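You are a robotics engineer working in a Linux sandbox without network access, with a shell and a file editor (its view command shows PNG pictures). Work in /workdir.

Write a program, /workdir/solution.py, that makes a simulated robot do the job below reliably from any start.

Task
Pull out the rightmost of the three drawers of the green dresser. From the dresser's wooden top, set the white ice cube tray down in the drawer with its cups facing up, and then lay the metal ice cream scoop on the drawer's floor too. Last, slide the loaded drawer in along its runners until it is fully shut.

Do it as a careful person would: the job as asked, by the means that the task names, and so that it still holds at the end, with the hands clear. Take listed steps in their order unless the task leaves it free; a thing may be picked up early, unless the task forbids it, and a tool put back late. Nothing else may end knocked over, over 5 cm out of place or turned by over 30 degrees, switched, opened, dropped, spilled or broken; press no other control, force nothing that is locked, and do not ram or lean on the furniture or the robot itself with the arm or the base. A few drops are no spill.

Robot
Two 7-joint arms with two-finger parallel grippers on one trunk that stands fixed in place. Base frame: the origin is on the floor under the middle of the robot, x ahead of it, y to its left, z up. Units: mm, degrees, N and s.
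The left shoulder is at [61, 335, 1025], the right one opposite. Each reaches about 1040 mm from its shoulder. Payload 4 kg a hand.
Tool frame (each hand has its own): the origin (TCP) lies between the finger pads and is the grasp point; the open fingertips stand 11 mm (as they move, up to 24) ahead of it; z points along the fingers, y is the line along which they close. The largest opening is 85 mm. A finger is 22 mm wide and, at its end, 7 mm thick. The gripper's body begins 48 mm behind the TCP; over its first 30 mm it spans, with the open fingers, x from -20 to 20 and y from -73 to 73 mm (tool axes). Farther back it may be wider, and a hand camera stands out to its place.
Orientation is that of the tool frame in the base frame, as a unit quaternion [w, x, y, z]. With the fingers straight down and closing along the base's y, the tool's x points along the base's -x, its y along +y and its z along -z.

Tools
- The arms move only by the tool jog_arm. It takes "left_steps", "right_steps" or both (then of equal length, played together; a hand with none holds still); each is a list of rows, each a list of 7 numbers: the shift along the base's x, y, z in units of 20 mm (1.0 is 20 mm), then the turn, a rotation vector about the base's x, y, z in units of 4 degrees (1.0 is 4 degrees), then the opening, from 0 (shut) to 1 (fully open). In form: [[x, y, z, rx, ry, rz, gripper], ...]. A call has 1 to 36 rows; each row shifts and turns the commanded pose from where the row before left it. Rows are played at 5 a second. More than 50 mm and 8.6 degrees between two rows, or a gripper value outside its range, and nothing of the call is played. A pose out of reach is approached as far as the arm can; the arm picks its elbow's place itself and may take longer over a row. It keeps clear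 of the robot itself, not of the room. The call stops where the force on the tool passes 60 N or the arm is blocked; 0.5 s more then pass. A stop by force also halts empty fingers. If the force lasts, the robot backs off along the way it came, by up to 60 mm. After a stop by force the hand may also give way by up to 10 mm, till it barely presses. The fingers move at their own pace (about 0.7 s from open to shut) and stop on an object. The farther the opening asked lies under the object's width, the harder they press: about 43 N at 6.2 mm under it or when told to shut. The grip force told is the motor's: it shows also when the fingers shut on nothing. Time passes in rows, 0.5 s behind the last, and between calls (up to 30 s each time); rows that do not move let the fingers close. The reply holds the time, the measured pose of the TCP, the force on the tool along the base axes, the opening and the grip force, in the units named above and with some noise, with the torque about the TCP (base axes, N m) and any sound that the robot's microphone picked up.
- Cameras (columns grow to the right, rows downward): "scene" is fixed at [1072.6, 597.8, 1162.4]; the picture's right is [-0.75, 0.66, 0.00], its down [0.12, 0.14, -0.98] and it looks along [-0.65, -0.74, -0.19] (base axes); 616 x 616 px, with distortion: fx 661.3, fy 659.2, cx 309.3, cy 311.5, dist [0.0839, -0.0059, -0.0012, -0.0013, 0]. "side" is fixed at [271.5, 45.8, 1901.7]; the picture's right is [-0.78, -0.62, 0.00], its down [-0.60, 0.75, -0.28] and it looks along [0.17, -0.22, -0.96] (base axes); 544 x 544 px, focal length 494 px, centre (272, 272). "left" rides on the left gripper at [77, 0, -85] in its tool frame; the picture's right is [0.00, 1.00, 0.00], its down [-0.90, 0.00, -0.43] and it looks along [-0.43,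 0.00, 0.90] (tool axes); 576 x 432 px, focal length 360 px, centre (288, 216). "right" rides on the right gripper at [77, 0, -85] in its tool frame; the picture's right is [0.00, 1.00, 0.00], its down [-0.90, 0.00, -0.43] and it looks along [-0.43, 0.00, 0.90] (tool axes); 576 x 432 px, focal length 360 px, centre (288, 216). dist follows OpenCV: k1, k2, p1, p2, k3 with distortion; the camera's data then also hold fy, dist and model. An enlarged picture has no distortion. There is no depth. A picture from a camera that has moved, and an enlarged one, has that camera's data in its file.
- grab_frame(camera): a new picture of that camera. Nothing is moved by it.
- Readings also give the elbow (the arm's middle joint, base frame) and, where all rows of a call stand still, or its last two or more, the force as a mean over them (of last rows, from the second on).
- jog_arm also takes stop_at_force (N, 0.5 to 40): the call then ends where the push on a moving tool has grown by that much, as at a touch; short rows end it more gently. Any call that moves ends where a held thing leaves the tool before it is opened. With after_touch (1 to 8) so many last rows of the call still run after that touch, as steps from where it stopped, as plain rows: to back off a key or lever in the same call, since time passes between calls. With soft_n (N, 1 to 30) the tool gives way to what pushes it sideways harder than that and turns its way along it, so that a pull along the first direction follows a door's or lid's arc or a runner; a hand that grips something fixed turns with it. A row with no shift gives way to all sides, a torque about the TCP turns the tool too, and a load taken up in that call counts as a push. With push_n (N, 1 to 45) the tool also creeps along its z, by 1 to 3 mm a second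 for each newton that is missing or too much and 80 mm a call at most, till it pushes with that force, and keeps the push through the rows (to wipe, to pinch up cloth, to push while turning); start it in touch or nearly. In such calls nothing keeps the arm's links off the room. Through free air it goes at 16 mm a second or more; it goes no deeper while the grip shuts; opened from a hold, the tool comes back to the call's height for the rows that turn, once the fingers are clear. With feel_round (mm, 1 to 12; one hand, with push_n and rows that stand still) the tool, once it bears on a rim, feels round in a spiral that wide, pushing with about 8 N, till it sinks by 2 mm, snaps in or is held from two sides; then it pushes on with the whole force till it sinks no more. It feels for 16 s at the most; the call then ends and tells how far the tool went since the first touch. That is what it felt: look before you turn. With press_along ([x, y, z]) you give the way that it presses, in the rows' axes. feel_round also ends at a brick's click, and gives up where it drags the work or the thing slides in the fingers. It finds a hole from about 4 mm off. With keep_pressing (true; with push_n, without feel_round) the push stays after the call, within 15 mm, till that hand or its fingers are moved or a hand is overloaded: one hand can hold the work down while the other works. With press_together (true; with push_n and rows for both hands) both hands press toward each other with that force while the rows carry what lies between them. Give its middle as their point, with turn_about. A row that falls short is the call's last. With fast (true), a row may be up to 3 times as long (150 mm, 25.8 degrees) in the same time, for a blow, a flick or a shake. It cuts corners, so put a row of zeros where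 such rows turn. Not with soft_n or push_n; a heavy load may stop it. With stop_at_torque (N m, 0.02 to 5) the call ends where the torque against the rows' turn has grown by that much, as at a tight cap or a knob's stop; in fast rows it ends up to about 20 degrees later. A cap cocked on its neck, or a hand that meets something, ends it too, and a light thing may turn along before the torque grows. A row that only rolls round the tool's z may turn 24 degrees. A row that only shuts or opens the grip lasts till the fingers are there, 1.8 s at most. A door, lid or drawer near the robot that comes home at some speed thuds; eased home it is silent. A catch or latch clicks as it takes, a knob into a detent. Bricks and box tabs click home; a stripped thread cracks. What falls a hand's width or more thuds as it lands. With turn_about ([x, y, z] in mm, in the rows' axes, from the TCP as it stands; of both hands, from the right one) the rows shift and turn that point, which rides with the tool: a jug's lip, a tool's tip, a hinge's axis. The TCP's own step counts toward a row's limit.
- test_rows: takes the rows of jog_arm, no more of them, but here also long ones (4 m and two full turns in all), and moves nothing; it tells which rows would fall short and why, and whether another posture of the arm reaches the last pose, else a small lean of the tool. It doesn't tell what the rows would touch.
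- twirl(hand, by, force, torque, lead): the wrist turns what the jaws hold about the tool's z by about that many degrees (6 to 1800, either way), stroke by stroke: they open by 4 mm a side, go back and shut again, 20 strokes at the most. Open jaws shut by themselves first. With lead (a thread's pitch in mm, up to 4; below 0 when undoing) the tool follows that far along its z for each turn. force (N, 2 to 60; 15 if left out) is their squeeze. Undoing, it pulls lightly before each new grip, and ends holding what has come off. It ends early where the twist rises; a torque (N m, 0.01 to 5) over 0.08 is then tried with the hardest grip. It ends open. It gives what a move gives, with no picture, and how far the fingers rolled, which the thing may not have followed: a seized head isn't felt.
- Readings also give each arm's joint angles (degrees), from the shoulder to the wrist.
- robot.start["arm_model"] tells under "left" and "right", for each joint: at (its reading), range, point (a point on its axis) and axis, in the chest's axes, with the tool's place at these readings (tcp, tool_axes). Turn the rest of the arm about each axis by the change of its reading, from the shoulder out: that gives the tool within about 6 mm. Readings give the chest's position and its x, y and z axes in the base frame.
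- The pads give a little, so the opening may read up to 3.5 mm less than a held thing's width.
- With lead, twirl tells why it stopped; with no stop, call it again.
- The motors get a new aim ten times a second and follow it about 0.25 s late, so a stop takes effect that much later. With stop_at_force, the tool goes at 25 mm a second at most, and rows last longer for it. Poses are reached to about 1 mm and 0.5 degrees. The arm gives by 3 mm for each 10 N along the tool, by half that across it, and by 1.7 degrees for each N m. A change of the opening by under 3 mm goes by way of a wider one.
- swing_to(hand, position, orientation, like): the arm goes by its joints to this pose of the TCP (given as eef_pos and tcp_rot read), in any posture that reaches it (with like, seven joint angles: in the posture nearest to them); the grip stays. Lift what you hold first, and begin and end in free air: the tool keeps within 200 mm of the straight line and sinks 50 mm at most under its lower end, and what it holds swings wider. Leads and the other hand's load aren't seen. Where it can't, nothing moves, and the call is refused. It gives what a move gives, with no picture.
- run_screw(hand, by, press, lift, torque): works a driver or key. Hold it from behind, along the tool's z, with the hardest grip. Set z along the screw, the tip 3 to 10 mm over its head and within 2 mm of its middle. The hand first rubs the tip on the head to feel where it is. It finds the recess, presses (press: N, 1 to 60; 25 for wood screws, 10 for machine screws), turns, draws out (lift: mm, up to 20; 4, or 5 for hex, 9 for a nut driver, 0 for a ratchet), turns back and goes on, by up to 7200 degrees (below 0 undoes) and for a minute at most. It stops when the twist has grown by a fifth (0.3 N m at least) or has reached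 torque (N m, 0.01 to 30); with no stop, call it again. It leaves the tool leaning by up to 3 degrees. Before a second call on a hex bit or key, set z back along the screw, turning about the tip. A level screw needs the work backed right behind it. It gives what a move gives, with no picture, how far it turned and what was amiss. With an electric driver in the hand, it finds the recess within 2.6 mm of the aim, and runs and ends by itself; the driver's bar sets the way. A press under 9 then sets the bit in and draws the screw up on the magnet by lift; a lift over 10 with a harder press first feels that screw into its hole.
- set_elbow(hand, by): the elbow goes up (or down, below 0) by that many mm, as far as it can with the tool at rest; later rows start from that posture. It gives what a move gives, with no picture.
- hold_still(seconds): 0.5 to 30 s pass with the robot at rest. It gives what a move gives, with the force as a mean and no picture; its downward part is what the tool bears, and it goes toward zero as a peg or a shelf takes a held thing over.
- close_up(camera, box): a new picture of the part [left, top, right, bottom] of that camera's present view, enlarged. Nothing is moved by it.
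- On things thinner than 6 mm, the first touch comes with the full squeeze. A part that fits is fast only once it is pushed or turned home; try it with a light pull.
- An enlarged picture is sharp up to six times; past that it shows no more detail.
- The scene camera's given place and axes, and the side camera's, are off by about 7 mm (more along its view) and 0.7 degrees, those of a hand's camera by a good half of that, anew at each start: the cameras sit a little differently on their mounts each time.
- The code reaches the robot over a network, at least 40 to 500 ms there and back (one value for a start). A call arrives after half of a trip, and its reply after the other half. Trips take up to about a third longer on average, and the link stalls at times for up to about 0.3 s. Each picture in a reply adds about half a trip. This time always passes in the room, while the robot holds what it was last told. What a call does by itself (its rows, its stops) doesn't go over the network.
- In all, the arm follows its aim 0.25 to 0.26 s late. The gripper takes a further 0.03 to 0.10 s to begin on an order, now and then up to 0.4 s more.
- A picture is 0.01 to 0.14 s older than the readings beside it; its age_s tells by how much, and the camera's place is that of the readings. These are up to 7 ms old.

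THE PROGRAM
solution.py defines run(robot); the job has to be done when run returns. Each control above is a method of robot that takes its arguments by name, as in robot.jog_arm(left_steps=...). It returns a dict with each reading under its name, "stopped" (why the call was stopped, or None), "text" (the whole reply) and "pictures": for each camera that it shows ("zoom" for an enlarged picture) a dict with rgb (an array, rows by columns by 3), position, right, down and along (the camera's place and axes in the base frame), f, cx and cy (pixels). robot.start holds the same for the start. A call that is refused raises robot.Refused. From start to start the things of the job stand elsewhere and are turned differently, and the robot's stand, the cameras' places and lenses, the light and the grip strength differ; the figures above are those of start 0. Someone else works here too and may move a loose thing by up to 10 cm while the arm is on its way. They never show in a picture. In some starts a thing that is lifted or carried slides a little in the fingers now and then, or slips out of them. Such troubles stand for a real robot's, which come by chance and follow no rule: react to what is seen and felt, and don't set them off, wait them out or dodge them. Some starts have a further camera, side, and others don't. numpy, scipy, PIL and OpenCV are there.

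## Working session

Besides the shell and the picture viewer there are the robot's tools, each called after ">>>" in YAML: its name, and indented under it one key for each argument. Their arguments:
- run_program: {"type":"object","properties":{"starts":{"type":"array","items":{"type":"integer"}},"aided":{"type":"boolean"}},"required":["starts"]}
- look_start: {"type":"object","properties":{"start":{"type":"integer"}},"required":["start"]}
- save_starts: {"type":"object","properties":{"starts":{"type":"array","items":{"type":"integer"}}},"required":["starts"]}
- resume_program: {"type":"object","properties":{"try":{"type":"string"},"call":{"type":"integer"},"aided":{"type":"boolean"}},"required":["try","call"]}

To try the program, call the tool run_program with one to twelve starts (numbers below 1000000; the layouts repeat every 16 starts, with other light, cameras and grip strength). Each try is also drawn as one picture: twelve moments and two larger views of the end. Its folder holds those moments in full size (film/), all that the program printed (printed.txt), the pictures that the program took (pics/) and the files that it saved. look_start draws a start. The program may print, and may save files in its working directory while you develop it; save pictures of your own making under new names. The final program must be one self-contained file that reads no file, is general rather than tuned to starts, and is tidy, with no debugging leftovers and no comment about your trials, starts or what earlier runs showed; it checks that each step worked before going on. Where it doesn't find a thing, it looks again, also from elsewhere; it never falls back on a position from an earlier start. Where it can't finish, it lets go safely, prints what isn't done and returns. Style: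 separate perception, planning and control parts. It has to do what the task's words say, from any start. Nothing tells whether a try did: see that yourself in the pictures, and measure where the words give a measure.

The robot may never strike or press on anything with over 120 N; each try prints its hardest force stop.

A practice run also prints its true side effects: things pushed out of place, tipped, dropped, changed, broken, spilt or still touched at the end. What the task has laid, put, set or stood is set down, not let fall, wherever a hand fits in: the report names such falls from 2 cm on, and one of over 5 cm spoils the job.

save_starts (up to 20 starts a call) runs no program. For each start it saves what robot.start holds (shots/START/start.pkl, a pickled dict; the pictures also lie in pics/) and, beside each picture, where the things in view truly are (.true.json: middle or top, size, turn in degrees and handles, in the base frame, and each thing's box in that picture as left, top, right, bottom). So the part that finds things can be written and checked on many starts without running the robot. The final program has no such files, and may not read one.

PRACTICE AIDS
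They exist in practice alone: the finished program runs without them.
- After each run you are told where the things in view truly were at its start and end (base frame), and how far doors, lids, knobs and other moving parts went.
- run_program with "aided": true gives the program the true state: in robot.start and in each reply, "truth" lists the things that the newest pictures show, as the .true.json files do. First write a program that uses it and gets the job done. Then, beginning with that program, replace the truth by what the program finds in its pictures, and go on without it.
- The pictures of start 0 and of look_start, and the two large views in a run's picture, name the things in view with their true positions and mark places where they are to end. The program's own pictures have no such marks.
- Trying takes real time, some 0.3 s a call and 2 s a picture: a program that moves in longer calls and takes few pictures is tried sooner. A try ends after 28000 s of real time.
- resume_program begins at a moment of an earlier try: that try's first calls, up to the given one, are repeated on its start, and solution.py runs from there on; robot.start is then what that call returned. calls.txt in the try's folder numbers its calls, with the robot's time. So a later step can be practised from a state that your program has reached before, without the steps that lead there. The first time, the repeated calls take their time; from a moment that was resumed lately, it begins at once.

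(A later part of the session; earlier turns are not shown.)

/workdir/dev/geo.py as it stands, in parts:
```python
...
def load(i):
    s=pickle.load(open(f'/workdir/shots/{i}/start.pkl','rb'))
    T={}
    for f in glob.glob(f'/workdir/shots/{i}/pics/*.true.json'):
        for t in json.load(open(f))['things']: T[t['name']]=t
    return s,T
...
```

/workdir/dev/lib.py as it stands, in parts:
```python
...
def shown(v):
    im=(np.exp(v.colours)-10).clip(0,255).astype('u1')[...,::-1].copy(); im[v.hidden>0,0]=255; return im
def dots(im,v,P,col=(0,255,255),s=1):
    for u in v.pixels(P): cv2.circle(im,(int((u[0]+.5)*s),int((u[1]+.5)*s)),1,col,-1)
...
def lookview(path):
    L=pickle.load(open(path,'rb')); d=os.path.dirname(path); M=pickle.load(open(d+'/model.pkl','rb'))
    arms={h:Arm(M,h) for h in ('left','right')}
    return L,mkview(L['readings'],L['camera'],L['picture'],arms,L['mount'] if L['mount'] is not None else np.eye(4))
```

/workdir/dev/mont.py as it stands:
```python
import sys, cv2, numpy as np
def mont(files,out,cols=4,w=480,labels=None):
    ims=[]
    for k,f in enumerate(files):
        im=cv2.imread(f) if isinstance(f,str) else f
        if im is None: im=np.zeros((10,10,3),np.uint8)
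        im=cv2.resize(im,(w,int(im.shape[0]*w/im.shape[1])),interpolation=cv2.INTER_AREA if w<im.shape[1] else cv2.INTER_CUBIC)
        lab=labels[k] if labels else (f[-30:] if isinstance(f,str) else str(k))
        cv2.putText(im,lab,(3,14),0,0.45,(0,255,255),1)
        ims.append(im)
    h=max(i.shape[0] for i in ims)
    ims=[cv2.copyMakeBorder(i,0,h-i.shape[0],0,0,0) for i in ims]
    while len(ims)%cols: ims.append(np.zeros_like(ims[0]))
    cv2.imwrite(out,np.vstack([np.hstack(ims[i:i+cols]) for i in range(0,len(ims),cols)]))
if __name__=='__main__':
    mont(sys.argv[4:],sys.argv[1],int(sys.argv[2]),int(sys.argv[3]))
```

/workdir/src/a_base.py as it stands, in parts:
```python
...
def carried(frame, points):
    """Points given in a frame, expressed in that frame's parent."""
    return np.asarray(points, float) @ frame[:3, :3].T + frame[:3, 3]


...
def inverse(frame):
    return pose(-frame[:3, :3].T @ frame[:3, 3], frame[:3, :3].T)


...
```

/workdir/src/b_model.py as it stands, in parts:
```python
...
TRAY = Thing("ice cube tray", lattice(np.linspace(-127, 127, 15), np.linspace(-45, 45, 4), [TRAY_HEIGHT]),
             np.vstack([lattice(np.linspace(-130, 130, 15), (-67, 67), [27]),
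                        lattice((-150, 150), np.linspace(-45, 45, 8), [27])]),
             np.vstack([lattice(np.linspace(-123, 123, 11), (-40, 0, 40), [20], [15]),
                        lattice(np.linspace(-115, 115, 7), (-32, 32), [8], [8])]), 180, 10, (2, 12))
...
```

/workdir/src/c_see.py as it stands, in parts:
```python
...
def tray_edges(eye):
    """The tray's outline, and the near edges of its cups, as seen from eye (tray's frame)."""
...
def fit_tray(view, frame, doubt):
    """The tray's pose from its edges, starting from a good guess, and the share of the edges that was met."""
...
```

>>> run_program:
  starts: [1,2,3,4,5,6]
  aided: true

```text
start 1: the program ran to its end; ended at 315 s after 105 calls; force stops 0; side effects: none; picture: runs/012_start1/film.png
truly, at the start (base frame, mm): right dresser drawer middle [617.0, -179.0, 736.0], slid to 0.0 (shut 0.0, open 280.0); ice cube tray middle [659.0, -284.0, 936.0], turned -139.0 degrees; ice cream scoop middle [713.0, -11.0, 933.0], turned -174.0 degrees; honey jar middle [668.0, -385.0, 1307.0], turned -135.0 degrees; lid middle [668.0, -385.0, 1351.0], turned -135.0 degrees
truly, at the end (base frame, mm): right dresser drawer middle [617.0, -179.0, 736.0], slid to 0.0 (shut 0.0, open 280.0); ice cube tray middle [589.0, -226.0, 704.0], turned -135.0 degrees; ice cream scoop middle [759.0, -155.0, 701.0], turned 135.0 degrees; honey jar middle [668.0, -385.0, 1307.0], turned -135.0 degrees
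truly, parts that move: right dresser drawer slides from 0 (shut) to 280 (open) mm: 0 at the start, 0 to 268 on the way, 0 at the end; right dresser door turns from 0 (shut) to 100 (open) degrees: 0 at the start, 0 to 0 on the way, 0 at the end; sugar jar lid turns from 0 (shut) to 115 (open) degrees: -0 at the start, -0 to -0 on the way, -0 at the end; middle dresser drawer slides from 0 (shut) to 280 (open) mm: 0 at the start, 0 to 0 on the way, 0 at the end
27.6  -73.4  760.4] F[-0.2 -0.7  1. ] w46.1  move ok off[2.9 0.4]
  [86] t258 l [-128.3  -72.4  990.7] F[0.  0.6 0.2] w46.1  move ok off[1.2 0.4]
  [87] t262 l [-111.5  -92.3 1045.6] F[-1.4  0.2  0.5] w46.1  move ok off[1.3 0.5]
  [88] t263 l [-111.6  -92.2 1045.6] F[-0.8 -0.4 -1. ] w85.1  grip 85
  [89] picture left [ 77.7   0.4 -83.6]
         truth drawer 268.0;         truth  tray [  53.8 -105.3  688.    -0.1] tilt 0
         truth scoop [-117.3  -35.8  687.   -90.1] tilt 1
         settle scoop [-117.1  -83.1  688.   -89.8] close 0.76 share 0.36
         settle scoop [-118.   -45.8  688.   -95.5] close 0.55 share 0.58
      spot scoop z688 -> None exp [-116.   -32.4  688.   -90. ]
  [91] t271 l [   0.8 -193.7 1018.3] F[ 0.7 -0.2  0.7] w85.1  swing x1 dq 7.9
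  [92] picture left [ 75.6  -0.3 -83.8]
         truth drawer 268.0;         truth  tray [  53.8 -105.3  688.    -0.1] tilt 0
         truth scoop [-117.3  -35.8  687.   -90.1] tilt 1
         settle scoop [-119.1  -43.1  688.   -86.2] close 0.64 share 1.00
         settle scoop [-119.   -43.1  688.   -86. ] close 0.64 share 1.00
      spot scoop z688 -> [-119.   -43.1  688.   -86. ] exp [-116.   -32.4  688.   -90. ]
  [94] t280 l [ -51.  -323.   773.1] F[ 0.3  0.3 -0.6] w85.1  swing x2 dq 1.2
  [95] picture left [ 76.9   0.8 -85.4]
         truth drawer 268.0;         truth  tray [  53.8 -105.3  688.    -0.1] tilt 0
         truth scoop [-117.3  -35.8  687.   -90.1] tilt 1
      knob [  -1.5 -269.8  760.4]
  [96] t282 l [ -29.2 -297.6  767.4] F[ 0.  -0.3  0. ] w85.1  move ok off[0.7 0.2]
  [97] t284 l [  -1.8 -271.3  760.7] F[ 0.2 -0.3 -0.3] w85.1  move ok off[1.6 0.3]
  [98] t287 l [  -1.9 -271.5  760.3] F[-2.7  1.9  0.1] w43.4  grip 0
  [99] t298 l [ -1.2 -20.3 760.4] F[-2.3  3.8  0.1] w43.4  move SHORT off[3.3 0.4]
  [100] t303 l [ -1.3  -2.6 760.3] F[ 0.7  0.3 -0.4] w43.4 stopped in row 18 (left hand): the force on the tool changed by as much as was asked; the commanded pose now lies on the row's lin move SHORT off[8.9 0.3]
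  [101] t305 l [ -0.6  -2.5 758.7] F[-0.2  0.5 -0.5] w85.1  grip 85
  [102] t308 l [-54.  -57.  773.1] F[0.5 0.3 0.5] w85.1  move ok off[2.4 0. ]
  [103] picture left [ 77.2   1.1 -84.8]
         truth drawer 0.0;         truth  tray [ 53.3 162.7 688.   -0.1] tilt 0
         truth scoop [-117.   232.9  687.   -90.1] tilt 1
         truth drawer 0.0;      knob [ -0.6  -1.3 760.3]
  [105] t315 l [-214.  -583.4 1200.6] F[-0.9  0.7 -0.2] w85.1  swing x1 dq 2.5
The job is done.

start 2: the program ran to its end; ended at 402 s after 145 calls; force stops 0; side effects: none; picture: runs/012_start2/film.png
truly, at the start (base frame, mm): right dresser drawer middle [582.0, -214.0, 736.0], slid to 0.0 (shut 0.0, open 280.0); ice cube tray middle [583.0, -281.0, 936.0], turned 44.0 degrees; ice cream scoop middle [617.0, -40.0, 933.0], turned -146.0 degrees; honey jar middle [633.0, -421.0, 1307.0], turned -135.0 degrees; lid middle [633.0, -421.0, 1351.0], turned -135.0 degrees; serving spoon middle [980.0, -45.0, 1019.0], turned -179.0 degrees; dessert spoon middle [980.0, -24.0, 1021.0], turned 136.0 degrees
truly, at the end (base frame, mm): right dresser drawer middle [582.0, -214.0, 736.0], slid to 0.0 (shut 0.0, open 280.0); ice cube tray middle [548.0, -254.0, 704.0], turned 45.0 degrees; ice cream scoop middle [700.0, -155.0, 701.0], turned -45.0 degrees; honey jar middle [633.0, -421.0, 1307.0], turned -135.0 degrees; lid middle [633.0, -421.0, 1351.0], turned -135.0 degrees
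truly, parts that move: right dresser drawer slides from 0 (shut) to 280 (open) mm: 0 at the start, 0 to 225.4 on the way, 0 at the end; right dresser door turns from 0 (shut) to 100 (open) degrees: 0 at the start, 0 to 0 on the way, 0 at the end; middle dresser drawer slides from 0 (shut) to 280 (open) mm: 0 at the start, 0 to 0 on the way, 0 at the end
-124.7  191.8  687.    90. ] tilt 1
         truth drawer 0.0;      knob [  2.   -0.4 759.6]
Trouble: the drawer is not fully shut
  [122] t355 r [ 22.1 -53.5 808.2] F[-0.5 -0.1  0.2] w84.9  swing x1 dq 0.5
  [123] picture right [ 77.9  -0.9 -84.5]
         truth drawer -0.0;         truth  tray [  52.8  154.4  688.  -180. ] tilt 0
         truth scoop [-124.7  191.8  687.    90. ] tilt 1
         truth drawer 0.0;      knob [  2.   -0.2 759.6]
  [124] t358 r [ 14.4 -28.6 784.7] F[ 0.9 -0.8  0.4] w84.9  move ok off[0.8 0.2]
  [125] t360 r [  2.3  -0.4 759.4] F[-1.2  0.   0.3] w84.9  move ok off[0.4 0.2]
  [126] t362 r [  0.8  -0.5 760.3] F[2.1 1.6 2.7] w43.1  grip 0
  [127] t363 r [  0.7  -0.4 760.1] F[3.7 2.4 2.6] w43.1  move ok off[1.3 0.2]
  [128] t365 r [  0.6  -0.1 760. ] F[-7.   8.8  2.5] w43.1  move SHORT off[7.8 0.6]
  [129] t368 r [  0.7  -0.1 760.1] F[0.3 0.3 0. ] w85.2  grip 85
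  [130] t372 r [ 24.7 -44.1 808.1] F[-0.1  0.3  0.4] w85.2  move SHORT off[8.5 0.7]
  [131] picture right [ 78.6  -0.8 -84.7]
         truth drawer 0.0;         truth  tray [  52.8  154.4  688.  -180. ] tilt 0
         truth scoop [-124.7  191.8  687.    90. ] tilt 1
         truth drawer 0.0;      knob [  2.1  -0.7 759.6]
Trouble: the drawer is not fully shut
  [132] t374 r [ 22.2 -53.8 808.1] F[0.3 0.2 0. ] w85.2  swing x1 dq 0.9
  [133] picture right [ 78.2  -0.9 -84.9]
         truth drawer 0.0;         truth  tray [  52.8  154.4  688.  -180. ] tilt 0
         truth scoop [-124.7  191.8  687.    90. ] tilt 1
         truth drawer 0.0;      knob [  1.9  -0.7 759.6]
  [134] t376 r [ 14.4 -29.  784.9] F[ 0.6  0.  -0.2] w85.2  move ok off[0.7 0.3]
  [135] t379 r [  0.9  -0.7 758.9] F[0.6 0.6 0.8] w85.2  move ok off[1.2 0.3]
  [136] t381 r [  0.6  -1.  759.1] F[3.  1.8 1.9] w43.3  grip 0
  [137] t382 r [  0.6  -0.9 759.1] F[2.  2.7 3.8] w43.3  move ok off[1.4 0.2]
  [138] t384 r [  0.5  -0.9 759. ] F[-6.6  8.7  3.1] w43.3  move SHORT off[8.5 0.5]
  [139] t386 r [  0.6  -0.8 759.2] F[ 0.3 -0.9  0.4] w85.1  grip 85
  [140] t390 r [ 24.  -45.5 807.2] F[-0.3  0.1  0.8] w85.1  move SHORT off[8.  0.4]
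  [141] picture right [ 78.3  -0.3 -84.5]
         truth drawer 0.0;         truth  tray [  52.8  154.4  688.  -180. ] tilt 0
         truth scoop [-124.7  191.8  687.    90. ] tilt 1
         truth drawer 0.0;      knob [  1.9  -0.4 759.7]
Trouble: the drawer is not fully shut
  [145] t402 r [ 430.7  110.6 1200. ] F[-0.6 -0.3 -0.1] w85.1  swing x3 dq 2.1
Not done: shut the drawer

start 3: the program ran to its end; ended at 327 s after 108 calls; force stops 0; side effects: none; picture: runs/012_start3/film.png
truly, at the start (base frame, mm): right dresser drawer middle [653.0, -144.0, 736.0], slid to 0.0 (shut 0.0, open 280.0); ice cube tray middle [709.0, -148.0, 936.0], turned 155.0 degrees; ice cream scoop middle [829.0, 154.0, 933.0], turned 35.0 degrees; honey jar middle [704.0, -350.0, 1307.0], turned -135.0 degrees; lid middle [704.0, -350.0, 1351.0], turned -135.0 degrees
truly, at the end (base frame, mm): right dresser drawer middle [653.0, -144.0, 736.0], slid to 0.0 (shut 0.0, open 280.0); ice cube tray middle [578.0, -173.0, 704.0], turned -134.0 degrees; ice cream scoop middle [758.0, -73.0, 701.0], turned -45.0 degrees
truly, parts that move: right dresser drawer slides from 0 (shut) to 280 (open) mm: 0 at the start, 0 to 267.5 on the way, 0 at the end; right dresser door turns from 0 (shut) to 100 (open) degrees: 0 at the start, 0 to 0 on the way, 0 at the end; sugar jar lid turns from 0 (shut) to 115 (open) degrees: -0 at the start, -0 to -0 on the way, -0 at the end; middle dresser drawer slides from 0 (shut) to 280 (open) mm: 0 at the start, 0 to 0 on the way, 0 at the end
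off[6.9 0.4]
  [85] t258 r [-123.8 -123.7  712.8] F[ 0.1 -0.3 -0.7] w45.6  grip 46
  [86] t260 r [-123.3 -122.7  750.3] F[-0.4  0.   0.1] w45.9  move ok off[1.8 0. ]
  [87] t261 r [-123.5 -122.4  756.3] F[ 0.  -0.8  0.1] w45.9  move ok off[1.  0.5]
  [88] t263 r [-114.7 -125.8  757.6] F[ 0.4 -0.4  0.3] w45.9  move ok off[1.8 0.4]
  [89] t273 r [-114.3 -125.7  988.3] F[-0.1  0.9  0. ] w45.9  move ok off[1.2 0.5]
  [90] t275 r [-114.7 -126.5 1025.9] F[-0.2 -0.5 -0.3] w45.9 right hand out of reach, approached as far as the arm can: row 4 (row 4: joint 4 at its end (1 is at the shoulder); short by 4.0 m move SHORT off[24.1  0.5]
  [91] t276 r [-114.6 -126.5 1025.8] F[-1.2  0.7 -0.4] w85.0  grip 85
  [92] picture right [ 77.7  -0.1 -83.8]
         truth drawer 267.4;         truth  tray [  72.9 -149.7  688.     0.7] tilt 0
         truth scoop [-124.8  -92.2  687.    89.7] tilt 1
         settle scoop [-121.   -88.5  688.    90.2] close 0.78 share 0.94
         settle scoop [-121.   -88.5  688.    90.5] close 0.78 share 0.92
      spot scoop z688 -> [-121.   -88.5  688.    90.5] exp [-124.   -96.5  688.    90. ]
  [95] t286 r [ 530.7  107.8 1199.8] F[-0.7  0.5 -0.5] w85.0  swing x2 dq 0.3
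  [97] t291 l [ -51.8 -321.3  773.3] F[ 1.1  0.6 -0.2] w85.1  swing x1 dq 2.5
  [98] picture left [ 76.3  -0.5 -83.4]
         truth drawer 267.4;         truth  tray [  72.9 -149.7  688.     0.7] tilt 0
         truth scoop [-124.8  -92.2  687.    89.7] tilt 1
      knob [  -1.4 -268.6  760.1]
  [99] t294 l [ -27.8 -297.2  767.6] F[-0.3  0.4 -0.5] w85.1  move ok off[1.  0.4]
  [100] t296 l [  -0.5 -268.   760.5] F[0.7 0.8 0. ] w85.1  move ok off[1.1 0.4]
  [101] t299 l [  -1.3 -268.1  760.3] F[ 0.8  0.5 -5. ] w43.2  grip 0
  [102] t309 l [ -0.4 -20.  760.1] F[-3.5  1.9 -0.2] w43.2  move SHORT off[3.2 0.6]
  [103] t314 l [  0.    1.  759.9] F[1.2 1.3 0.5] w43.2 stopped in row 19 (left hand): the force on the tool changed by as much as was asked; the commanded pose now lies on the row's lin move SHORT off[7.5 0.4]
  [104] t316 l [  0.6   1.  758.8] F[0.1 0.  0.1] w85.1  grip 85
  [105] t319 l [-51.4 -51.2 772.9] F[0.4 0.  0.7] w85.1  move ok off[0.7 0.2]
  [106] picture left [ 76.6  -0.6 -83.6]
         truth drawer 0.0;         truth  tray [ 74.1 117.6 688.    0.7] tilt 0
         truth scoop [-123.6  175.1  687.    89.7] tilt 1
         truth drawer 0.0;      knob [ -0.7  -1.2 760.1]
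  [108] t326 l [-165.9 -582.3 1200.4] F[0.  0.2 0.7] w85.1  swing x1 dq 0.4
The job is done.

start 4: the program ran to its end; ended at 555 s after 184 calls; force stops 0; side effects: none; picture: runs/012_start4/film.png
truly, at the start (base frame, mm): right dresser drawer middle [582.0, -214.0, 736.0], slid to 0.0 (shut 0.0, open 280.0); ice cube tray middle [533.0, -333.0, 936.0], turned -134.0 degrees; ice cream scoop middle [742.0, -150.0, 933.0], turned 85.0 degrees; honey jar middle [633.0, -421.0, 1307.0], turned -135.0 degrees; lid middle [633.0, -421.0, 1351.0], turned -135.0 degrees
truly, at the end (base frame, mm): right dresser drawer middle [582.0, -214.0, 736.0], slid to 0.0 (shut 0.0, open 280.0); ice cube tray middle [544.0, -255.0, 704.0], turned -135.0 degrees; ice cream scoop middle [680.0, -135.0, 701.0], turned -44.0 degrees; honey jar middle [633.0, -421.0, 1307.0], turned -135.0 degrees; lid middle [633.0, -421.0, 1351.0], turned -135.0 degrees
truly, parts that move: right dresser drawer slides from 0 (shut) to 280 (open) mm: 0 at the start, 0 to 224.4 on the way, 0 at the end; right dresser door turns from 0 (shut) to 100 (open) degrees: 0 at the start, 0 to 0 on the way, 0 at the end
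 move SHORT off[7.5 0. ]
  [154] t453 r [-123.9  -91.3  713.4] F[-0.1  0.  -0.2] w45.6  grip 46
  [155] t456 r [-122.4  -91.3  748.7] F[-0.2 -0.2 -0.1] w45.6  move ok off[1.8 0. ]
  [156] t457 r [-122.1  -92.2  755.9] F[-0.2  0.6 -0.8] w45.6  move ok off[2. 0.]
  [157] t461 r [-70.6 -85.  755.5] F[-0.6  0.1  1.1] w45.6  move ok off[1.8 0.1]
  [158] t471 r [-70.9 -83.9 987.9] F[-0.1  0.3 -0.2] w45.6  move ok off[1.8 0.1]
  [159] t474 r [ -71.6  -83.5 1050.1] F[0.1 0.7 0. ] w45.6  move ok off[1.6 0.1]
  [160] t476 r [ -71.7  -83.6 1050.1] F[0.7 0.8 0.6] w84.6  grip 85
  [161] picture right [ 78.2   0.8 -83.5]
         truth drawer 224.4;         truth  tray [ 55.9 -72.3 688.    0. ] tilt 0
         truth scoop [-124.5  -61.7  688.    91. ] tilt 0
         settle scoop [-122.   -54.5  688.    92.2] close 0.77 share 1.00
         settle scoop [-121.   -54.5  688.    92.5] close 0.77 share 1.00
      spot scoop z688 -> [-121.   -54.5  688.    92.5] exp [-124.   -66.5  688.    90. ]
Trouble: the right arm refused a move: it found no way there; nothing moved
Trouble: the right arm did not swing as planned
  [171] t515 r [ 430.8  109.9 1200. ] F[-0.3  0.6 -0.4] w84.6  swing x3 dq 7.7
  [173] t521 l [ -52.7 -279.6  759.9] F[-0.2  0.8  0. ] w85.2  swing x1 dq 1.0
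  [174] picture left [ 77.5   1.1 -84.1]
         truth drawer 224.4;         truth  tray [ 55.9 -72.3 688.    0. ] tilt 0
         truth scoop [-124.5  -61.7  688.    91. ] tilt 0
      knob [   0.6 -225.3  757.9]
  [175] t524 l [ -28.  -252.9  758.3] F[ 0.8  0.1 -0.2] w85.2  move ok off[0.8 0.2]
  [176] t527 l [   1.2 -223.9  758. ] F[-0.4 -0.1  0.4] w85.2  move ok off[1.5 0.2]
  [177] t529 l [   0.8 -223.8  760. ] F[ 0.1 -0.1  4.6] w43.9  grip 0
  [178] t538 l [  0.8 -15.9 760.1] F[-2.9  5.1  2.8] w43.9  move ok off[2.4 0.4]
  [179] t542 l [  0.6   1.1 759.9] F[0.6 1.5 0.2] w43.9 stopped in row 17 (left hand): the force on the tool changed by as much as was asked; the commanded pose now lies on the row's lin move SHORT off[8.4 0.4]
  [180] t544 l [  0.6   1.1 760.1] F[-0.9  1.1  1. ] w85.0  grip 85
  [181] t547 l [-53.5 -49.8 759.6] F[ 0.3 -0.5 -0.2] w85.0  move ok off[1.9 0.1]
  [182] picture left [ 77.6   1.4 -83.7]
         truth drawer 0.0;         truth  tray [ 56.5 151.9 688.    0. ] tilt 0
         truth scoop [-124.5  163.2  688.    91. ] tilt 0
         truth drawer 0.0;      knob [  0.6  -0.6 757.9]
  [184] t555 l [-262.4 -582.8 1200.2] F[ 0.3 -0.9 -0.2] w85.0  swing x1 dq 1.5
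The job is done.

start 5: the program ran to its end; ended at 326 s after 105 calls; force stops 0; side effects: none; picture: runs/012_start5/film.png
truly, at the start (base frame, mm): right dresser drawer middle [617.0, -179.0, 736.0], slid to 0.0 (shut 0.0, open 280.0); ice cube tray middle [569.0, -251.0, 936.0], turned 161.0 degrees; ice cream scoop middle [773.0, -223.0, 933.0], turned -50.0 degrees; honey jar middle [668.0, -385.0, 1307.0], turned -135.0 degrees; lid middle [668.0, -385.0, 1351.0], turned -135.0 degrees
truly, at the end (base frame, mm): right dresser drawer middle [617.0, -179.0, 736.0], slid to 0.0 (shut 0.0, open 280.0); ice cube tray middle [589.0, -227.0, 704.0], turned 45.0 degrees; ice cream scoop middle [715.0, -102.0, 701.0], turned -46.0 degrees; honey jar middle [668.0, -385.0, 1307.0], turned -135.0 degrees
truly, parts that move: right dresser drawer slides from 0 (shut) to 280 (open) mm: 0 at the start, 0 to 265.3 on the way, 0 at the end; right dresser door turns from 0 (shut) to 100 (open) degrees: 0 at the start, 0 to 0 on the way, 0 at the end
3 (right hand): the force on the tool changed by as much as was asked; the commanded pose now lies on the row's li move SHORT off[7.2 0. ]
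  [83] t258 r [-123.9 -122.4  713.2] F[-0.2  1.1 -0.1] w46.5  grip 46
  [84] t261 r [-124.  -120.7  749.7] F[-0.3 -0.5 -0.5] w46.5  move ok off[1.8 0. ]
  [85] t262 r [-124.4 -120.   756.8] F[0.5 0.9 0. ] w46.5  move ok off[1.9 0.1]
  [86] t264 r [-115.3 -125.6  756.8] F[-0.8  0.3  0.9] w46.5  move ok off[1.  0.1]
  [87] t274 r [-115.1 -125.1  986.9] F[ 0.6 -0.6 -0.3] w46.5  move ok off[1.5 0.2]
  [88] t277 r [-114.3 -126.4 1049.9] F[ 0.2 -0.3 -0.1] w46.5  move ok off[1.2 0.2]
  [89] t278 r [-114.2 -126.3 1049.9] F[-0.3 -0.5  0. ] w85.1  grip 85
  [90] picture right [ 76.9   1.2 -83.2]
         truth drawer 265.3;         truth  tray [  54.8 -102.   688.   179.9] tilt 0
         truth scoop [-123.4 -101.7  687.    88.9] tilt 1
         settle scoop [-119.   -88.6  688.    91.2] close 0.74 share 0.92
         settle scoop [-119.   -88.6  688.    91. ] close 0.74 share 0.92
      spot scoop z688 -> [-119.   -88.6  688.    91. ] exp [-124.   -96.6  688.    90. ]
  [92] t286 r [ 480.8  108.6 1199.9] F[ 0.  -0.1 -0.4] w85.1  swing x2 dq 2.7
  [94] t292 l [ -51.2 -322.   773.7] F[-0.4 -0.1  0.5] w84.7  swing x1 dq 1.3
  [95] picture left [ 77.9   1.5 -85.3]
         truth drawer 265.3;         truth  tray [  54.8 -102.   688.   179.9] tilt 0
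         truth scoop [-123.4 -101.7  687.    88.9] tilt 1
      knob [  -1.  -267.2  760. ]
  [96] t295 l [ -26.9 -296.4  767.7] F[ 0.   0.  -1.1] w84.7  move ok off[1.7 0.1]
  [97] t297 l [  -0.1 -267.5  759. ] F[ 0.2  0.8 -0.8] w84.7  move ok off[1.3 0.2]
  [98] t300 l [  -0.1 -267.6  759.9] F[-1.8  0.9  3.5] w43.2  grip 0
  [99] t310 l [  0.7 -20.8 759.7] F[-3.7  2.6  3.6] w43.2  move SHORT off[4.2 0.6]
  [100] t314 l [  0.9  -1.4 759.9] F[-1.3 -0.1  1.9] w43.2 stopped in row 18 (left hand): the force on the tool changed by as much as was asked; the commanded pose now lies on the row's lin move SHORT off[9.  0.2]
  [101] t316 l [  0.8  -1.2 759.9] F[ 0.8 -0.2  0.2] w85.3  grip 85
  [102] t320 l [-51.3 -53.8 772.9] F[-0.2 -0.5 -0.5] w85.3  move ok off[0.4 0.2]
  [103] picture left [ 78.4   1.4 -85.2]
         truth drawer 0.0;         truth  tray [ 54.5 163.2 688.  179.9] tilt 0
         truth scoop [-123.   164.1  687.    88.9] tilt 1
         truth drawer 0.0;      knob [ -0.6  -2.1 760. ]
  [105] t326 l [-214.  -583.9 1200.7] F[-0.4  0.2 -0.7] w85.3  swing x1 dq 2.6
The job is done.

start 6: the program ran to its end; ended at 447 s after 166 calls; force stops 0; side effects: none; picture: runs/012_start6/film.png
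truly, at the start (base frame, mm): right dresser drawer middle [653.0, -214.0, 736.0], slid to 0.0 (shut 0.0, open 280.0); ice cube tray middle [658.0, -176.0, 936.0], turned -148.0 degrees; ice cream scoop middle [873.0, -242.0, 933.0], turned -11.0 degrees; honey jar middle [704.0, -421.0, 1307.0], turned -135.0 degrees; lid middle [704.0, -421.0, 1351.0], turned -135.0 degrees
truly, at the end (base frame, mm): right dresser drawer middle [653.0, -214.0, 736.0], slid to 0.0 (shut 0.0, open 280.0); ice cube tray middle [625.0, -263.0, 704.0], turned -135.0 degrees; ice cream scoop middle [754.0, -140.0, 701.0], turned -45.0 degrees
truly, parts that move: right dresser drawer slides from 0 (shut) to 280 (open) mm: 0 at the start, 0 to 266.1 on the way, 0 at the end; right dresser door turns from 0 (shut) to 100 (open) degrees: 0 at the start, 0 to 0 on the way, 0 at the end; sugar jar lid turns from 0 (shut) to 115 (open) degrees: -0 at the start, -0 to -0 on the way, -0 at the end
force on the tool changed by as much as was asked; the commanded pose now lies on the row's li move SHORT off[8.2 0.2]
  [144] t380 r [-123.8 -120.3  714.2] F[ 0.   0.2 -0.2] w45.4  grip 46
  [145] t382 r [-123.7 -121.1  750.4] F[-1.   0.  -0.6] w45.4  move ok off[1.1 0.1]
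  [146] t383 r [-122.8 -121.4  755.9] F[0.  0.1 0.7] w45.4  move ok off[1.2 0.1]
  [147] t385 r [-115.5 -126.   756. ] F[ 0.3 -0.6  0.9] w45.4  move ok off[0.1 0.3]
  [148] t394 r [-114.3 -125.4  987.7] F[-0.7 -0.9 -0.1] w45.4  move ok off[1.3 0.2]
  [149] t398 r [-114.5 -125.3 1050. ] F[1.  0.1 0.8] w45.4  move ok off[1.1 0.2]
  [150] t399 r [-114.5 -125.3 1050. ] F[ 0.4 -0.2 -0.5] w85.3  grip 85
  [151] picture right [ 76.3   1.  -83.3]
         truth drawer 266.1;         truth  tray [  53.6 -103.4  688.    -0.1] tilt 0
         truth scoop [-125.3  -98.1  687.    89.9] tilt 1
         settle scoop [-119.   -94.4  688.    90.7] close 0.71 share 1.00
         settle scoop [-119.   -95.1  688.    90.5] close 0.70 share 1.00
      spot scoop z688 -> [-119.   -95.1  688.    90.5] exp [-124.   -96.4  688.    90. ]
  [153] t407 r [ 480.3   58.2 1199.5] F[ 0.   0.8 -0.1] w85.3  swing x2 dq 1.3
  [155] t414 l [ -51.2 -321.8  774.2] F[ 0.9  0.  -0.9] w85.0  swing x1 dq 2.2
  [156] picture left [ 76.5  -1.2 -85. ]
         truth drawer 266.1;         truth  tray [  53.6 -103.4  688.    -0.1] tilt 0
         truth scoop [-125.3  -98.1  687.    89.9] tilt 1
      knob [  -1.6 -268.6  758.5]
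  [157] t416 l [ -28.3 -296.3  765.5] F[ 0.1 -0.3 -0.6] w85.0  move ok off[0.9 0.3]
  [158] t418 l [  -1.1 -268.   759.7] F[-0.2  0.5  0. ] w85.0  move ok off[1.4 0.3]
  [159] t420 l [  -1.2 -268.2  760.1] F[0.9 0.7 2.7] w43.1  grip 0
  [160] t431 l [ -0.5 -19.5 760. ] F[-5.7  0.5  2.6] w43.1  move SHORT off[3.1 0.5]
  [161] t435 l [ -0.1  -0.9 759.9] F[ 0.3 -0.9  1.3] w43.1 heard: thud | stopped in row 19 (left hand): the force on the tool changed by as much as was asked; the commanded pose now lies on the row's lin move SHORT off[9.2 0.3]
  [162] t436 l [ -0.1  -1.  759.5] F[0.4 0.1 0.9] w85.2  grip 85
  [163] t440 l [-50.7 -52.7 772.3] F[ 0.6 -0.1  1.1] w85.2  move ok off[1.7 0. ]
  [164] picture left [ 76.2  -1.2 -85.2]
         truth drawer 0.0;         truth  tray [ 54.2 163.9 688.   -0.1] tilt 0
         truth scoop [-124.   168.5  687.    89.9] tilt 1
         truth drawer 0.0;      knob [ -1.2  -2.5 758.5]
  [166] t447 l [-214.9 -633.9 1200.1] F[ 0.1 -0.2  0.5] w85.2  swing x1 dq 0.9
The job is done.
```

```bash
cd /workdir; for i in 1 2 3 4 5 6; do echo "== $i"; grep -E "Trouble|PLAN|heard|left the tool|out of reach|blocked|Not done" runs/012_start$i/printed.txt | cut -c1-200; done
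```

```text
== 1
      PLAN right cost 77 stage g23 tcp[-18. -26.] lean[ 0. 20.] closing x entry[ 60.  80. 962.   0.] goal[ 60.  80. 920.   0.] (cpu 3)
      PLAN right cost 10 DRAWER g0 tcp[0. 0.] lean[-0.  0.] closing y entry[  25.  -104.4  730.     0. ] goal[  55.  -104.4  688.     0. ] (cpu 3)
      PLAN left cost 65 DRAWER g10 tcp[-18.   0.] lean[-25.   0.] closing y entry[-116.   -86.4  730.   -50. ] goal[-116.   -32.4  688.   -90. ] (cpu 3)
== 2
      PLAN right cost 74 stage g17 tcp[-18. -24.] lean[ 0. 10.] closing x entry[ 20. 140. 962.   0.] goal[ 20. 140. 920.   0.] (cpu 2)
      PLAN right cost 14 DRAWER g0 tcp[0. 0.] lean[-0.  0.] closing y entry[ 25.  -83.2 730.    0. ] goal[ 55.  -71.2 688.    0. ]
      PLAN right cost 54 stage g2 tcp[-22.   0.] lean[-12.   0.] closing y entry[ 20.  80. 962.   0.] goal[ 20.  80. 920.   0.] (cpu 5)
      PLAN right cost 47 DRAWER g0 tcp[-25.   0.] lean[0. 0.] closing y entry[-94.  -65.2 730.   30. ] goal[-124.   -29.2  688.    90. ] (cpu 3)
Trouble: the drawer is not fully shut
Trouble: the drawer is not fully shut
Trouble: the drawer is not fully shut
Not done: shut the drawer
== 3
      PLAN right cost 38 DRAWER g6 tcp[-2.  0.] lean[ 8. -0.] closing y entry[  25.  -102.5  730.   180. ] goal[  55.  -102.5  688.   180. ] (cpu 3)
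      PLAN left cost 71 stage g20 tcp[-34.   3.] lean[25. -9.] closing y entry[ 20.  80. 962. 180.] goal[ 20.  80. 920. 180.]
      PLAN right cost 39 DRAWER g0 tcp[-25.   0.] lean[0. 0.] closing y entry[-124.  -102.5  730.   110. ] goal[-124.   -96.5  688.    90. ] (cpu 5)
  [90] t275 r [-114.7 -126.5 1025.9] F[-0.2 -0.5 -0.3] w45.9 right hand out of reach, approached as far as the arm can: row 4 (row 4: joint 4 at its end (1 is at the shoulder); short by 4.0 m move SHO
== 4
      PLAN right cost 75 stage g17 tcp[-18. -24.] lean[ 0. 10.] closing x entry[ 20.  80. 962.   0.] goal[ 20.  80. 920.   0.] (cpu 5)
Trouble: the ice cube tray is not where it was
      PLAN right cost 77 stage g23 tcp[ 18. -26.] lean[ 0. 20.] closing x entry[ 20.  80. 962.   0.] goal[ 20.  80. 920.   0.] (cpu 4)
Trouble: the right arm did not swing as planned
Trouble: the right arm did not swing as planned
      PLAN right cost 78 stage g23 tcp[ 18. -26.] lean[ 0. 20.] closing x entry[ 20.  80. 962.   0.] goal[ 20.  80. 920.   0.] (cpu 4)
      PLAN right cost 15 DRAWER g0 tcp[0. 0.] lean[-0.  0.] closing y entry[ 25.  -84.5 730.    0. ] goal[ 55.  -72.5 688.    0. ] (cpu 2)
      PLAN right cost 81 stage g12 tcp[-21.   3.] lean[-12. -10.] closing y entry[ 20.  80. 962. 180.] goal[ 20.  80. 920. 180.]
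  [120] t367 r [-39.6 120.5 994.7] F[-0.1 -0.3 -0.9] w0.2 stopped in row 6 (right hand): the held thing left the tool; the commanded pose is now the measured one move SHORT off[91.8 25.5]
Trouble: the ice cream scoop slipped out of the fingers
      PLAN right cost 45 DRAWER g0 tcp[-25.   0.] lean[0. 0.] closing y entry[-94.  -72.5 730.  150. ] goal[-124.   -66.5  688.    90. ]
  [134] t396 r [-61.2 136.9 984.8] F[ 0.1  0.  -0.7] w0.0 stopped in row 4 (right hand): the held thing left the tool; the commanded pose is now the measured one move SHORT off[3.2 0.3]
Trouble: the ice cream scoop slipped out of the fingers
      PLAN right cost 43 DRAWER g0 tcp[-25.   0.] lean[0. 0.] closing y entry[-94.  -72.5 730.  150. ] goal[-124.   -66.5  688.    90. ]
Trouble: the right arm refused a move: it found no way there; nothing moved
Trouble: the right arm did not swing as planned
== 5
      PLAN right cost 24 DRAWER g0 tcp[0. 0.] lean[-0.  0.] closing y entry[  25.  -102.6  730.     0. ] goal[  55.  -102.6  688.     0. ] (cpu 3)
      PLAN right cost 67 stage g10 tcp[-32.   0.] lean[25.  0.] closing y entry[ 20.  80. 962. 180.] goal[ 20.  80. 920. 180.] (cpu 2)
      PLAN right cost 30 DRAWER g0 tcp[-25.   0.] lean[0. 0.] closing y entry[-124.  -102.6  730.   110. ] goal[-124.   -96.6  688.    90. ] (cpu 5)
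== 6
      PLAN right cost 24 DRAWER g0 tcp[0. 0.] lean[-0.  0.] closing y entry[  25.  -102.4  730.   180. ] goal[  55.  -102.4  688.   180. ] (cpu 4)
Trouble: the ice cube tray is not where it was
      PLAN right cost 11 DRAWER g0 tcp[0. 0.] lean[-0.  0.] closing y entry[  25.  -102.4  730.   180. ] goal[  55.  -102.4  688.   180. ] (cpu 2)
Trouble: the ice cube tray is not where it was
      PLAN right cost 10 DRAWER g0 tcp[0. 0.] lean[-0.  0.] closing y entry[  25.  -102.4  730.   180. ] goal[  55.  -102.4  688.   180. ] (cpu 2)
Trouble: the ice cube tray is not where it was
      PLAN right cost 11 DRAWER g0 tcp[0. 0.] lean[-0.  0.] closing y entry[  25.  -102.4  730.   180. ] goal[  55.  -102.4  688.   180. ] (cpu 3)
Trouble: the ice cube tray is not where it was
      PLAN right cost 10 DRAWER g0 tcp[0. 0.] lean[-0.  0.] closing y entry[  25.  -102.4  730.   180. ] goal[  55.  -102.4  688.   180. ] (cpu 3)
Trouble: the ice cube tray is not where it was
      PLAN right cost 11 DRAWER g0 tcp[0. 0.] lean[-0.  0.] closing y entry[  25.  -102.4  730.   180. ] goal[  55.  -102.4  688.   180. ] (cpu 3)
Trouble: the ice cube tray is not where it was
      PLAN right cost 11 DRAWER g0 tcp[0. 0.] lean[-0.  0.] closing y entry[  25.  -102.4  730.   180. ] goal[  55.  -102.4  688.   180. ] (cpu 3)
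      PLAN right cost 89 stage g20 tcp[-34.   3.] lean[25. -9.] closing y entry[ 20.  80. 962. 180.] goal[ 20.  80. 920. 180.]
      PLAN right cost 30 DRAWER g0 tcp[-25.   0.] lean[0. 0.] closing y entry[-124.  -102.4  730.   110. ] goal[-124.   -96.4  688.    90. ] (cpu 4)
  [161] t435 l [ -0.1  -0.9 759.9] F[ 0.3 -0.9  1.3] w43.1 heard: thud | stopped in row 19 (left hand): the force on the tool changed by as much as was asked; the commanded pose now lies on the row's 
```

```bash
cd /workdir; grep -v "truth" runs/012_start6/printed.txt | sed -n '14,52p' | cut -c1-170; echo; grep -v "truth" runs/012_start4/printed.txt | grep -B3 -A2 -E "swing as|refused" | cut -c1-170;  grep -v "truth" runs/012_start2/printed.txt | grep -B10 -m1 "not fully"| cut -c1-200
```

```text
      knob [  -1.7 -268.4  758.5]
  [17] t56 l [ -68.5  -51.4 1287. ] F[-0.1 -0.9  1. ] w85.0  swing x2 dq 2.5
  [18] picture left [ 75.3  -0.4 -84.2]
      spot  tray z920 -> [-31.6 124.4 920.  167.3]
         settle scoop [-133.3  320.4  920.   123.3] close 0.94 share 0.97
      spot scoop z920 -> [-133.3  320.4  920.   123.3]
      PLAN right cost 24 DRAWER g0 tcp[0. 0.] lean[-0.  0.] closing y entry[  25.  -102.4  730.   180. ] goal[  55.  -102.4  688.   180. ] (cpu 4)
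  [19] t66 l [-214.9 -633.7 1200.3] F[-0.3  0.   0.4] w85.0  swing x1 dq 1.6
  [22] t76 r [ -31.5  124.6 1063.6] F[ 0.   0.  -0.8] w85.4  swing x2 dq 1.5
  [23] t77 r [ -31.9  124.6 1062.9] F[ 1.  -0.3  0.4] w85.4  move ok off[0.4 0.1]
  [24] picture right [ 75.4   0.3 -83.4]
         settle  tray [-28.6 127.  920.  167.2] close 0.96 share 0.87
         met 0.83
         settle  tray [-28.6 127.  920.  167.2] close 0.96 share 0.87
      spot  tray z920 -> [-28.6 127.  920.  167.2] exp [-31.6 124.4 920.  167.3]
  [25] t82 r [-28.4 127.  986.6] F[ 0.4 -0.1  0.3] w29.9  move ok off[0.5 0.2]
  [26] picture right [ 75.8   0.4 -83.4]
         met 0.70
         settle  tray [-35.5 128.8 920.  167.4] close 0.90 share 0.55
         met 0.60
         settle  tray [-29.1 127.2 920.  167.2] close 0.00 share 0.45
      spot  tray z920 -> None exp [-28.6 127.  920.  167.2]
  [27] t85 r [-28.2 127.  986.6] F[-0.7 -0.1  0.6] w29.9  grip 30
  [28] t87 r [ -28.   128.  1022.4] F[ 0.2 -0.3  0.1] w29.9  move ok off[1.3 0.1]
  [29] t89 r [ -28.5  127.1 1049.4] F[0.1 1.  1.1] w29.9  move ok off[0.6 0.1]
  [30] t90 r [ -28.6  127.2 1049.1] F[-0.1 -0.8 -0.6] w85.3  grip 85
Trouble: the ice cube tray is not where it was
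  [31] picture right [ 76.1   0.4 -83.6]
         settle  tray [-29.  127.  920.  167.2] close 0.96 share 0.87
      spot  tray z920 -> [-29.  127.  920.  167.2]
         settle scoop [-100.   257.5  920.    56. ] close 0.78 share 0.11
      spot scoop z920 -> None
      PLAN right cost 11 DRAWER g0 tcp[0. 0.] lean[-0.  0.] closing y entry[  25.  -102.4  730.   180. ] goal[  55.  -102.4  688.   180. ] (cpu 2)
  [32] t96 r [ -28.6  127.2 1062.9] F[ 0.1 -0.7  0.3] w85.3  swing x1 dq 0.5
  [33] t97 r [ -28.6  127.1 1062.8] F[-0.6  0.   0.2] w85.3  move ok off[0.4 0.1]
  [34] picture right [ 75.9   0.4 -83.2]
         met 0.83
         settle  tray [-28.7 127.  920.  167.2] close 0.96 share 0.87
      spot  tray z920 -> [-28.7 127.  920.  167.2] exp [-29.  127.  920.  167.2]

      spot scoop z920 -> [-157.   214.6  920.  -138.3]
      PLAN right cost 77 stage g23 tcp[ 18. -26.] lean[ 0. 20.] closing x entry[ 20.  80. 962.   0.] goal[ 20.  80. 920.   0.] (cpu 4)
  [44] t142 l [-261.9 -583.3 1199.7] F[ 0.3 -0.8 -0.3] w85.2  swing x1 dq 2.0
Trouble: the right arm did not swing as planned
  [48] picture right [ 75.7  -0.7 -84.5]
      spot  tray z920 -> None
      spot  tray z688 -> None
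Trouble: the right arm did not swing as planned
  [50] picture right [ 75.9  -1.1 -84.6]
      spot  tray z920 -> None
--
         settle scoop [-122.   -54.5  688.    92.2] close 0.77 share 1.00
         settle scoop [-121.   -54.5  688.    92.5] close 0.77 share 1.00
      spot scoop z688 -> [-121.   -54.5  688.    92.5] exp [-124.   -66.5  688.    90. ]
Trouble: the right arm refused a move: it found no way there; nothing moved
Trouble: the right arm did not swing as planned
  [171] t515 r [ 430.8  109.9 1200. ] F[-0.3  0.6 -0.4] w84.6  swing x3 dq 7.7
  [173] t521 l [ -52.7 -279.6  759.9] F[-0.2  0.8  0. ] w85.2  swing x1 dq 1.0
  [113] picture right [ 78.7  -0.6 -84.6]
      knob [   2.  -225.3  759.2]
  [114] t328 r [  14.1 -253.2  785.1] F[-0.4  0.6 -0.1] w85.2  move ok off[0.5 0.3]
  [115] t331 r [   2.4 -224.5  759.3] F[0.4 0.  0.2] w85.2  move ok off[0.9 0.2]
  [116] t333 r [   1.2 -225.   760.5] F[2.  2.1 1.5] w43.1  grip 0
  [117] t342 r [  0.5 -19.7 759.4] F[-0.8  7.1  1.5] w43.1  move SHORT off[3.1 0.5]
  [118] t346 r [  0.2   1.5 759. ] F[-8.8 11.2 -0.5] w43.1  move SHORT off[6.8 0.4]
  [119] t349 r [  0.4   1.5 758.8] F[ 0.4 -0.6  0.7] w84.9  grip 85
  [120] t352 r [ 25.5 -40.4 807.9] F[-0.3  0.4  0.1] w84.9  move SHORT off[10.6  0.8]
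  [121] picture right [ 78.6  -0.7 -85. ]
Trouble: the drawer is not fully shut
```

```bash
cd /workdir; cat runs/012_start4/calls.txt | sed -n '36,56p;160,176p' | cut -c1-330
```

```text
36 112.2 s swing_to
37 115.6 s swing_to
38 119.0 s swing_to
39 122.4 s swing_to
40 125.5 s swing_to
41 128.5 s swing_to
42 132.0 s swing_to
43 132.3 s grab_frame
44 142.0 s swing_to
45 146.0 s swing_to
46 149.8 s swing_to
47 156.0 s swing_to
48 156.3 s grab_frame
49 159.6 s swing_to
50 159.9 s grab_frame
51 164.8 s swing_to
52 168.1 s swing_to
53 171.4 s swing_to
54 174.7 s swing_to
55 178.2 s swing_to
56 178.5 s grab_frame
160 475.6 s jog_arm
161 475.8 s grab_frame
162 482.5 s swing_to
163 488.1 s swing_to
164 493.3 s swing_to
165 496.5 s swing_to
166 500.3 s swing_to
167 504.1 s swing_to
168 508.0 s swing_to
169 511.6 s swing_to
170 515.1 s swing_to
171 518.2 s swing_to
172 521.4 s swing_to
173 521.7 s grab_frame
174 524.2 s jog_arm
175 526.6 s jog_arm
176 528.8 s jog_arm
```

```bash
cd /workdir/dev; cat > k5.py <<'E'
from lib import *
L,v=lookview(glob.glob(f'/workdir/runs/{sys.argv[1]}*/look{int(sys.argv[2]):03d}.pkl')[0])
f=L['dresser']@L['places'][TRAY.name]
g,met=fit_tray(v,f,np.array([4,4,0,0,0,2])); print(met,(inverse(f)@g)[:3,3])
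P,T=tray_edges(carried(inverse(g),v.camera[:3,3]))
im=cv2.resize(shown(v),None,fx=2,fy=2); dots(im,v,carried(g,P),(0,0,255),2); cv2.imwrite('/tmp/k.png',im)
E
python3 k5.py 012_start6 26; python3 - <<'E'
import pickle
for n in (43,48,50,56):
    L=pickle.load(open(f'/workdir/runs/012_start4/look{n:03d}.pkl','rb')); print(n,L['readings']['right_joint angles'],L['readings']['right_eef_pos'],L['readings']['stopped'])
print(pickle.load(open('/workdir/runs/012_start4/model.pkl','rb'))['arm_model']['right']['range'])
E
```

```text
0.5955056179775281 [ 0.5 -0.   0. ]
43 [93.3, 11.7, 149.8, 86.5, -5.8, 103.5, -4.5] [249.8, -489.7, 1199.7] None
48 [84.4, 55.2, 106.2, 90.8, 12.5, 105.9, -105.0] [277.0, -310.7, 1189.2] None
50 [90.9, 48.2, 99.0, 86.9, 32.5, 99.0, -84.7] [324.2, -322.5, 1286.9] None
56 [96.9, 11.4, 152.4, 86.6, -5.3, 103.2, -95.5] [249.6, -489.8, 1199.8] None
[[-175.0, 175.0], [-126.0, 126.0], [-175.0, 175.0], [2.0, 145.0], [-175.0, 175.0], [-117.0, 117.0], [-175.0, 175.0]]
```

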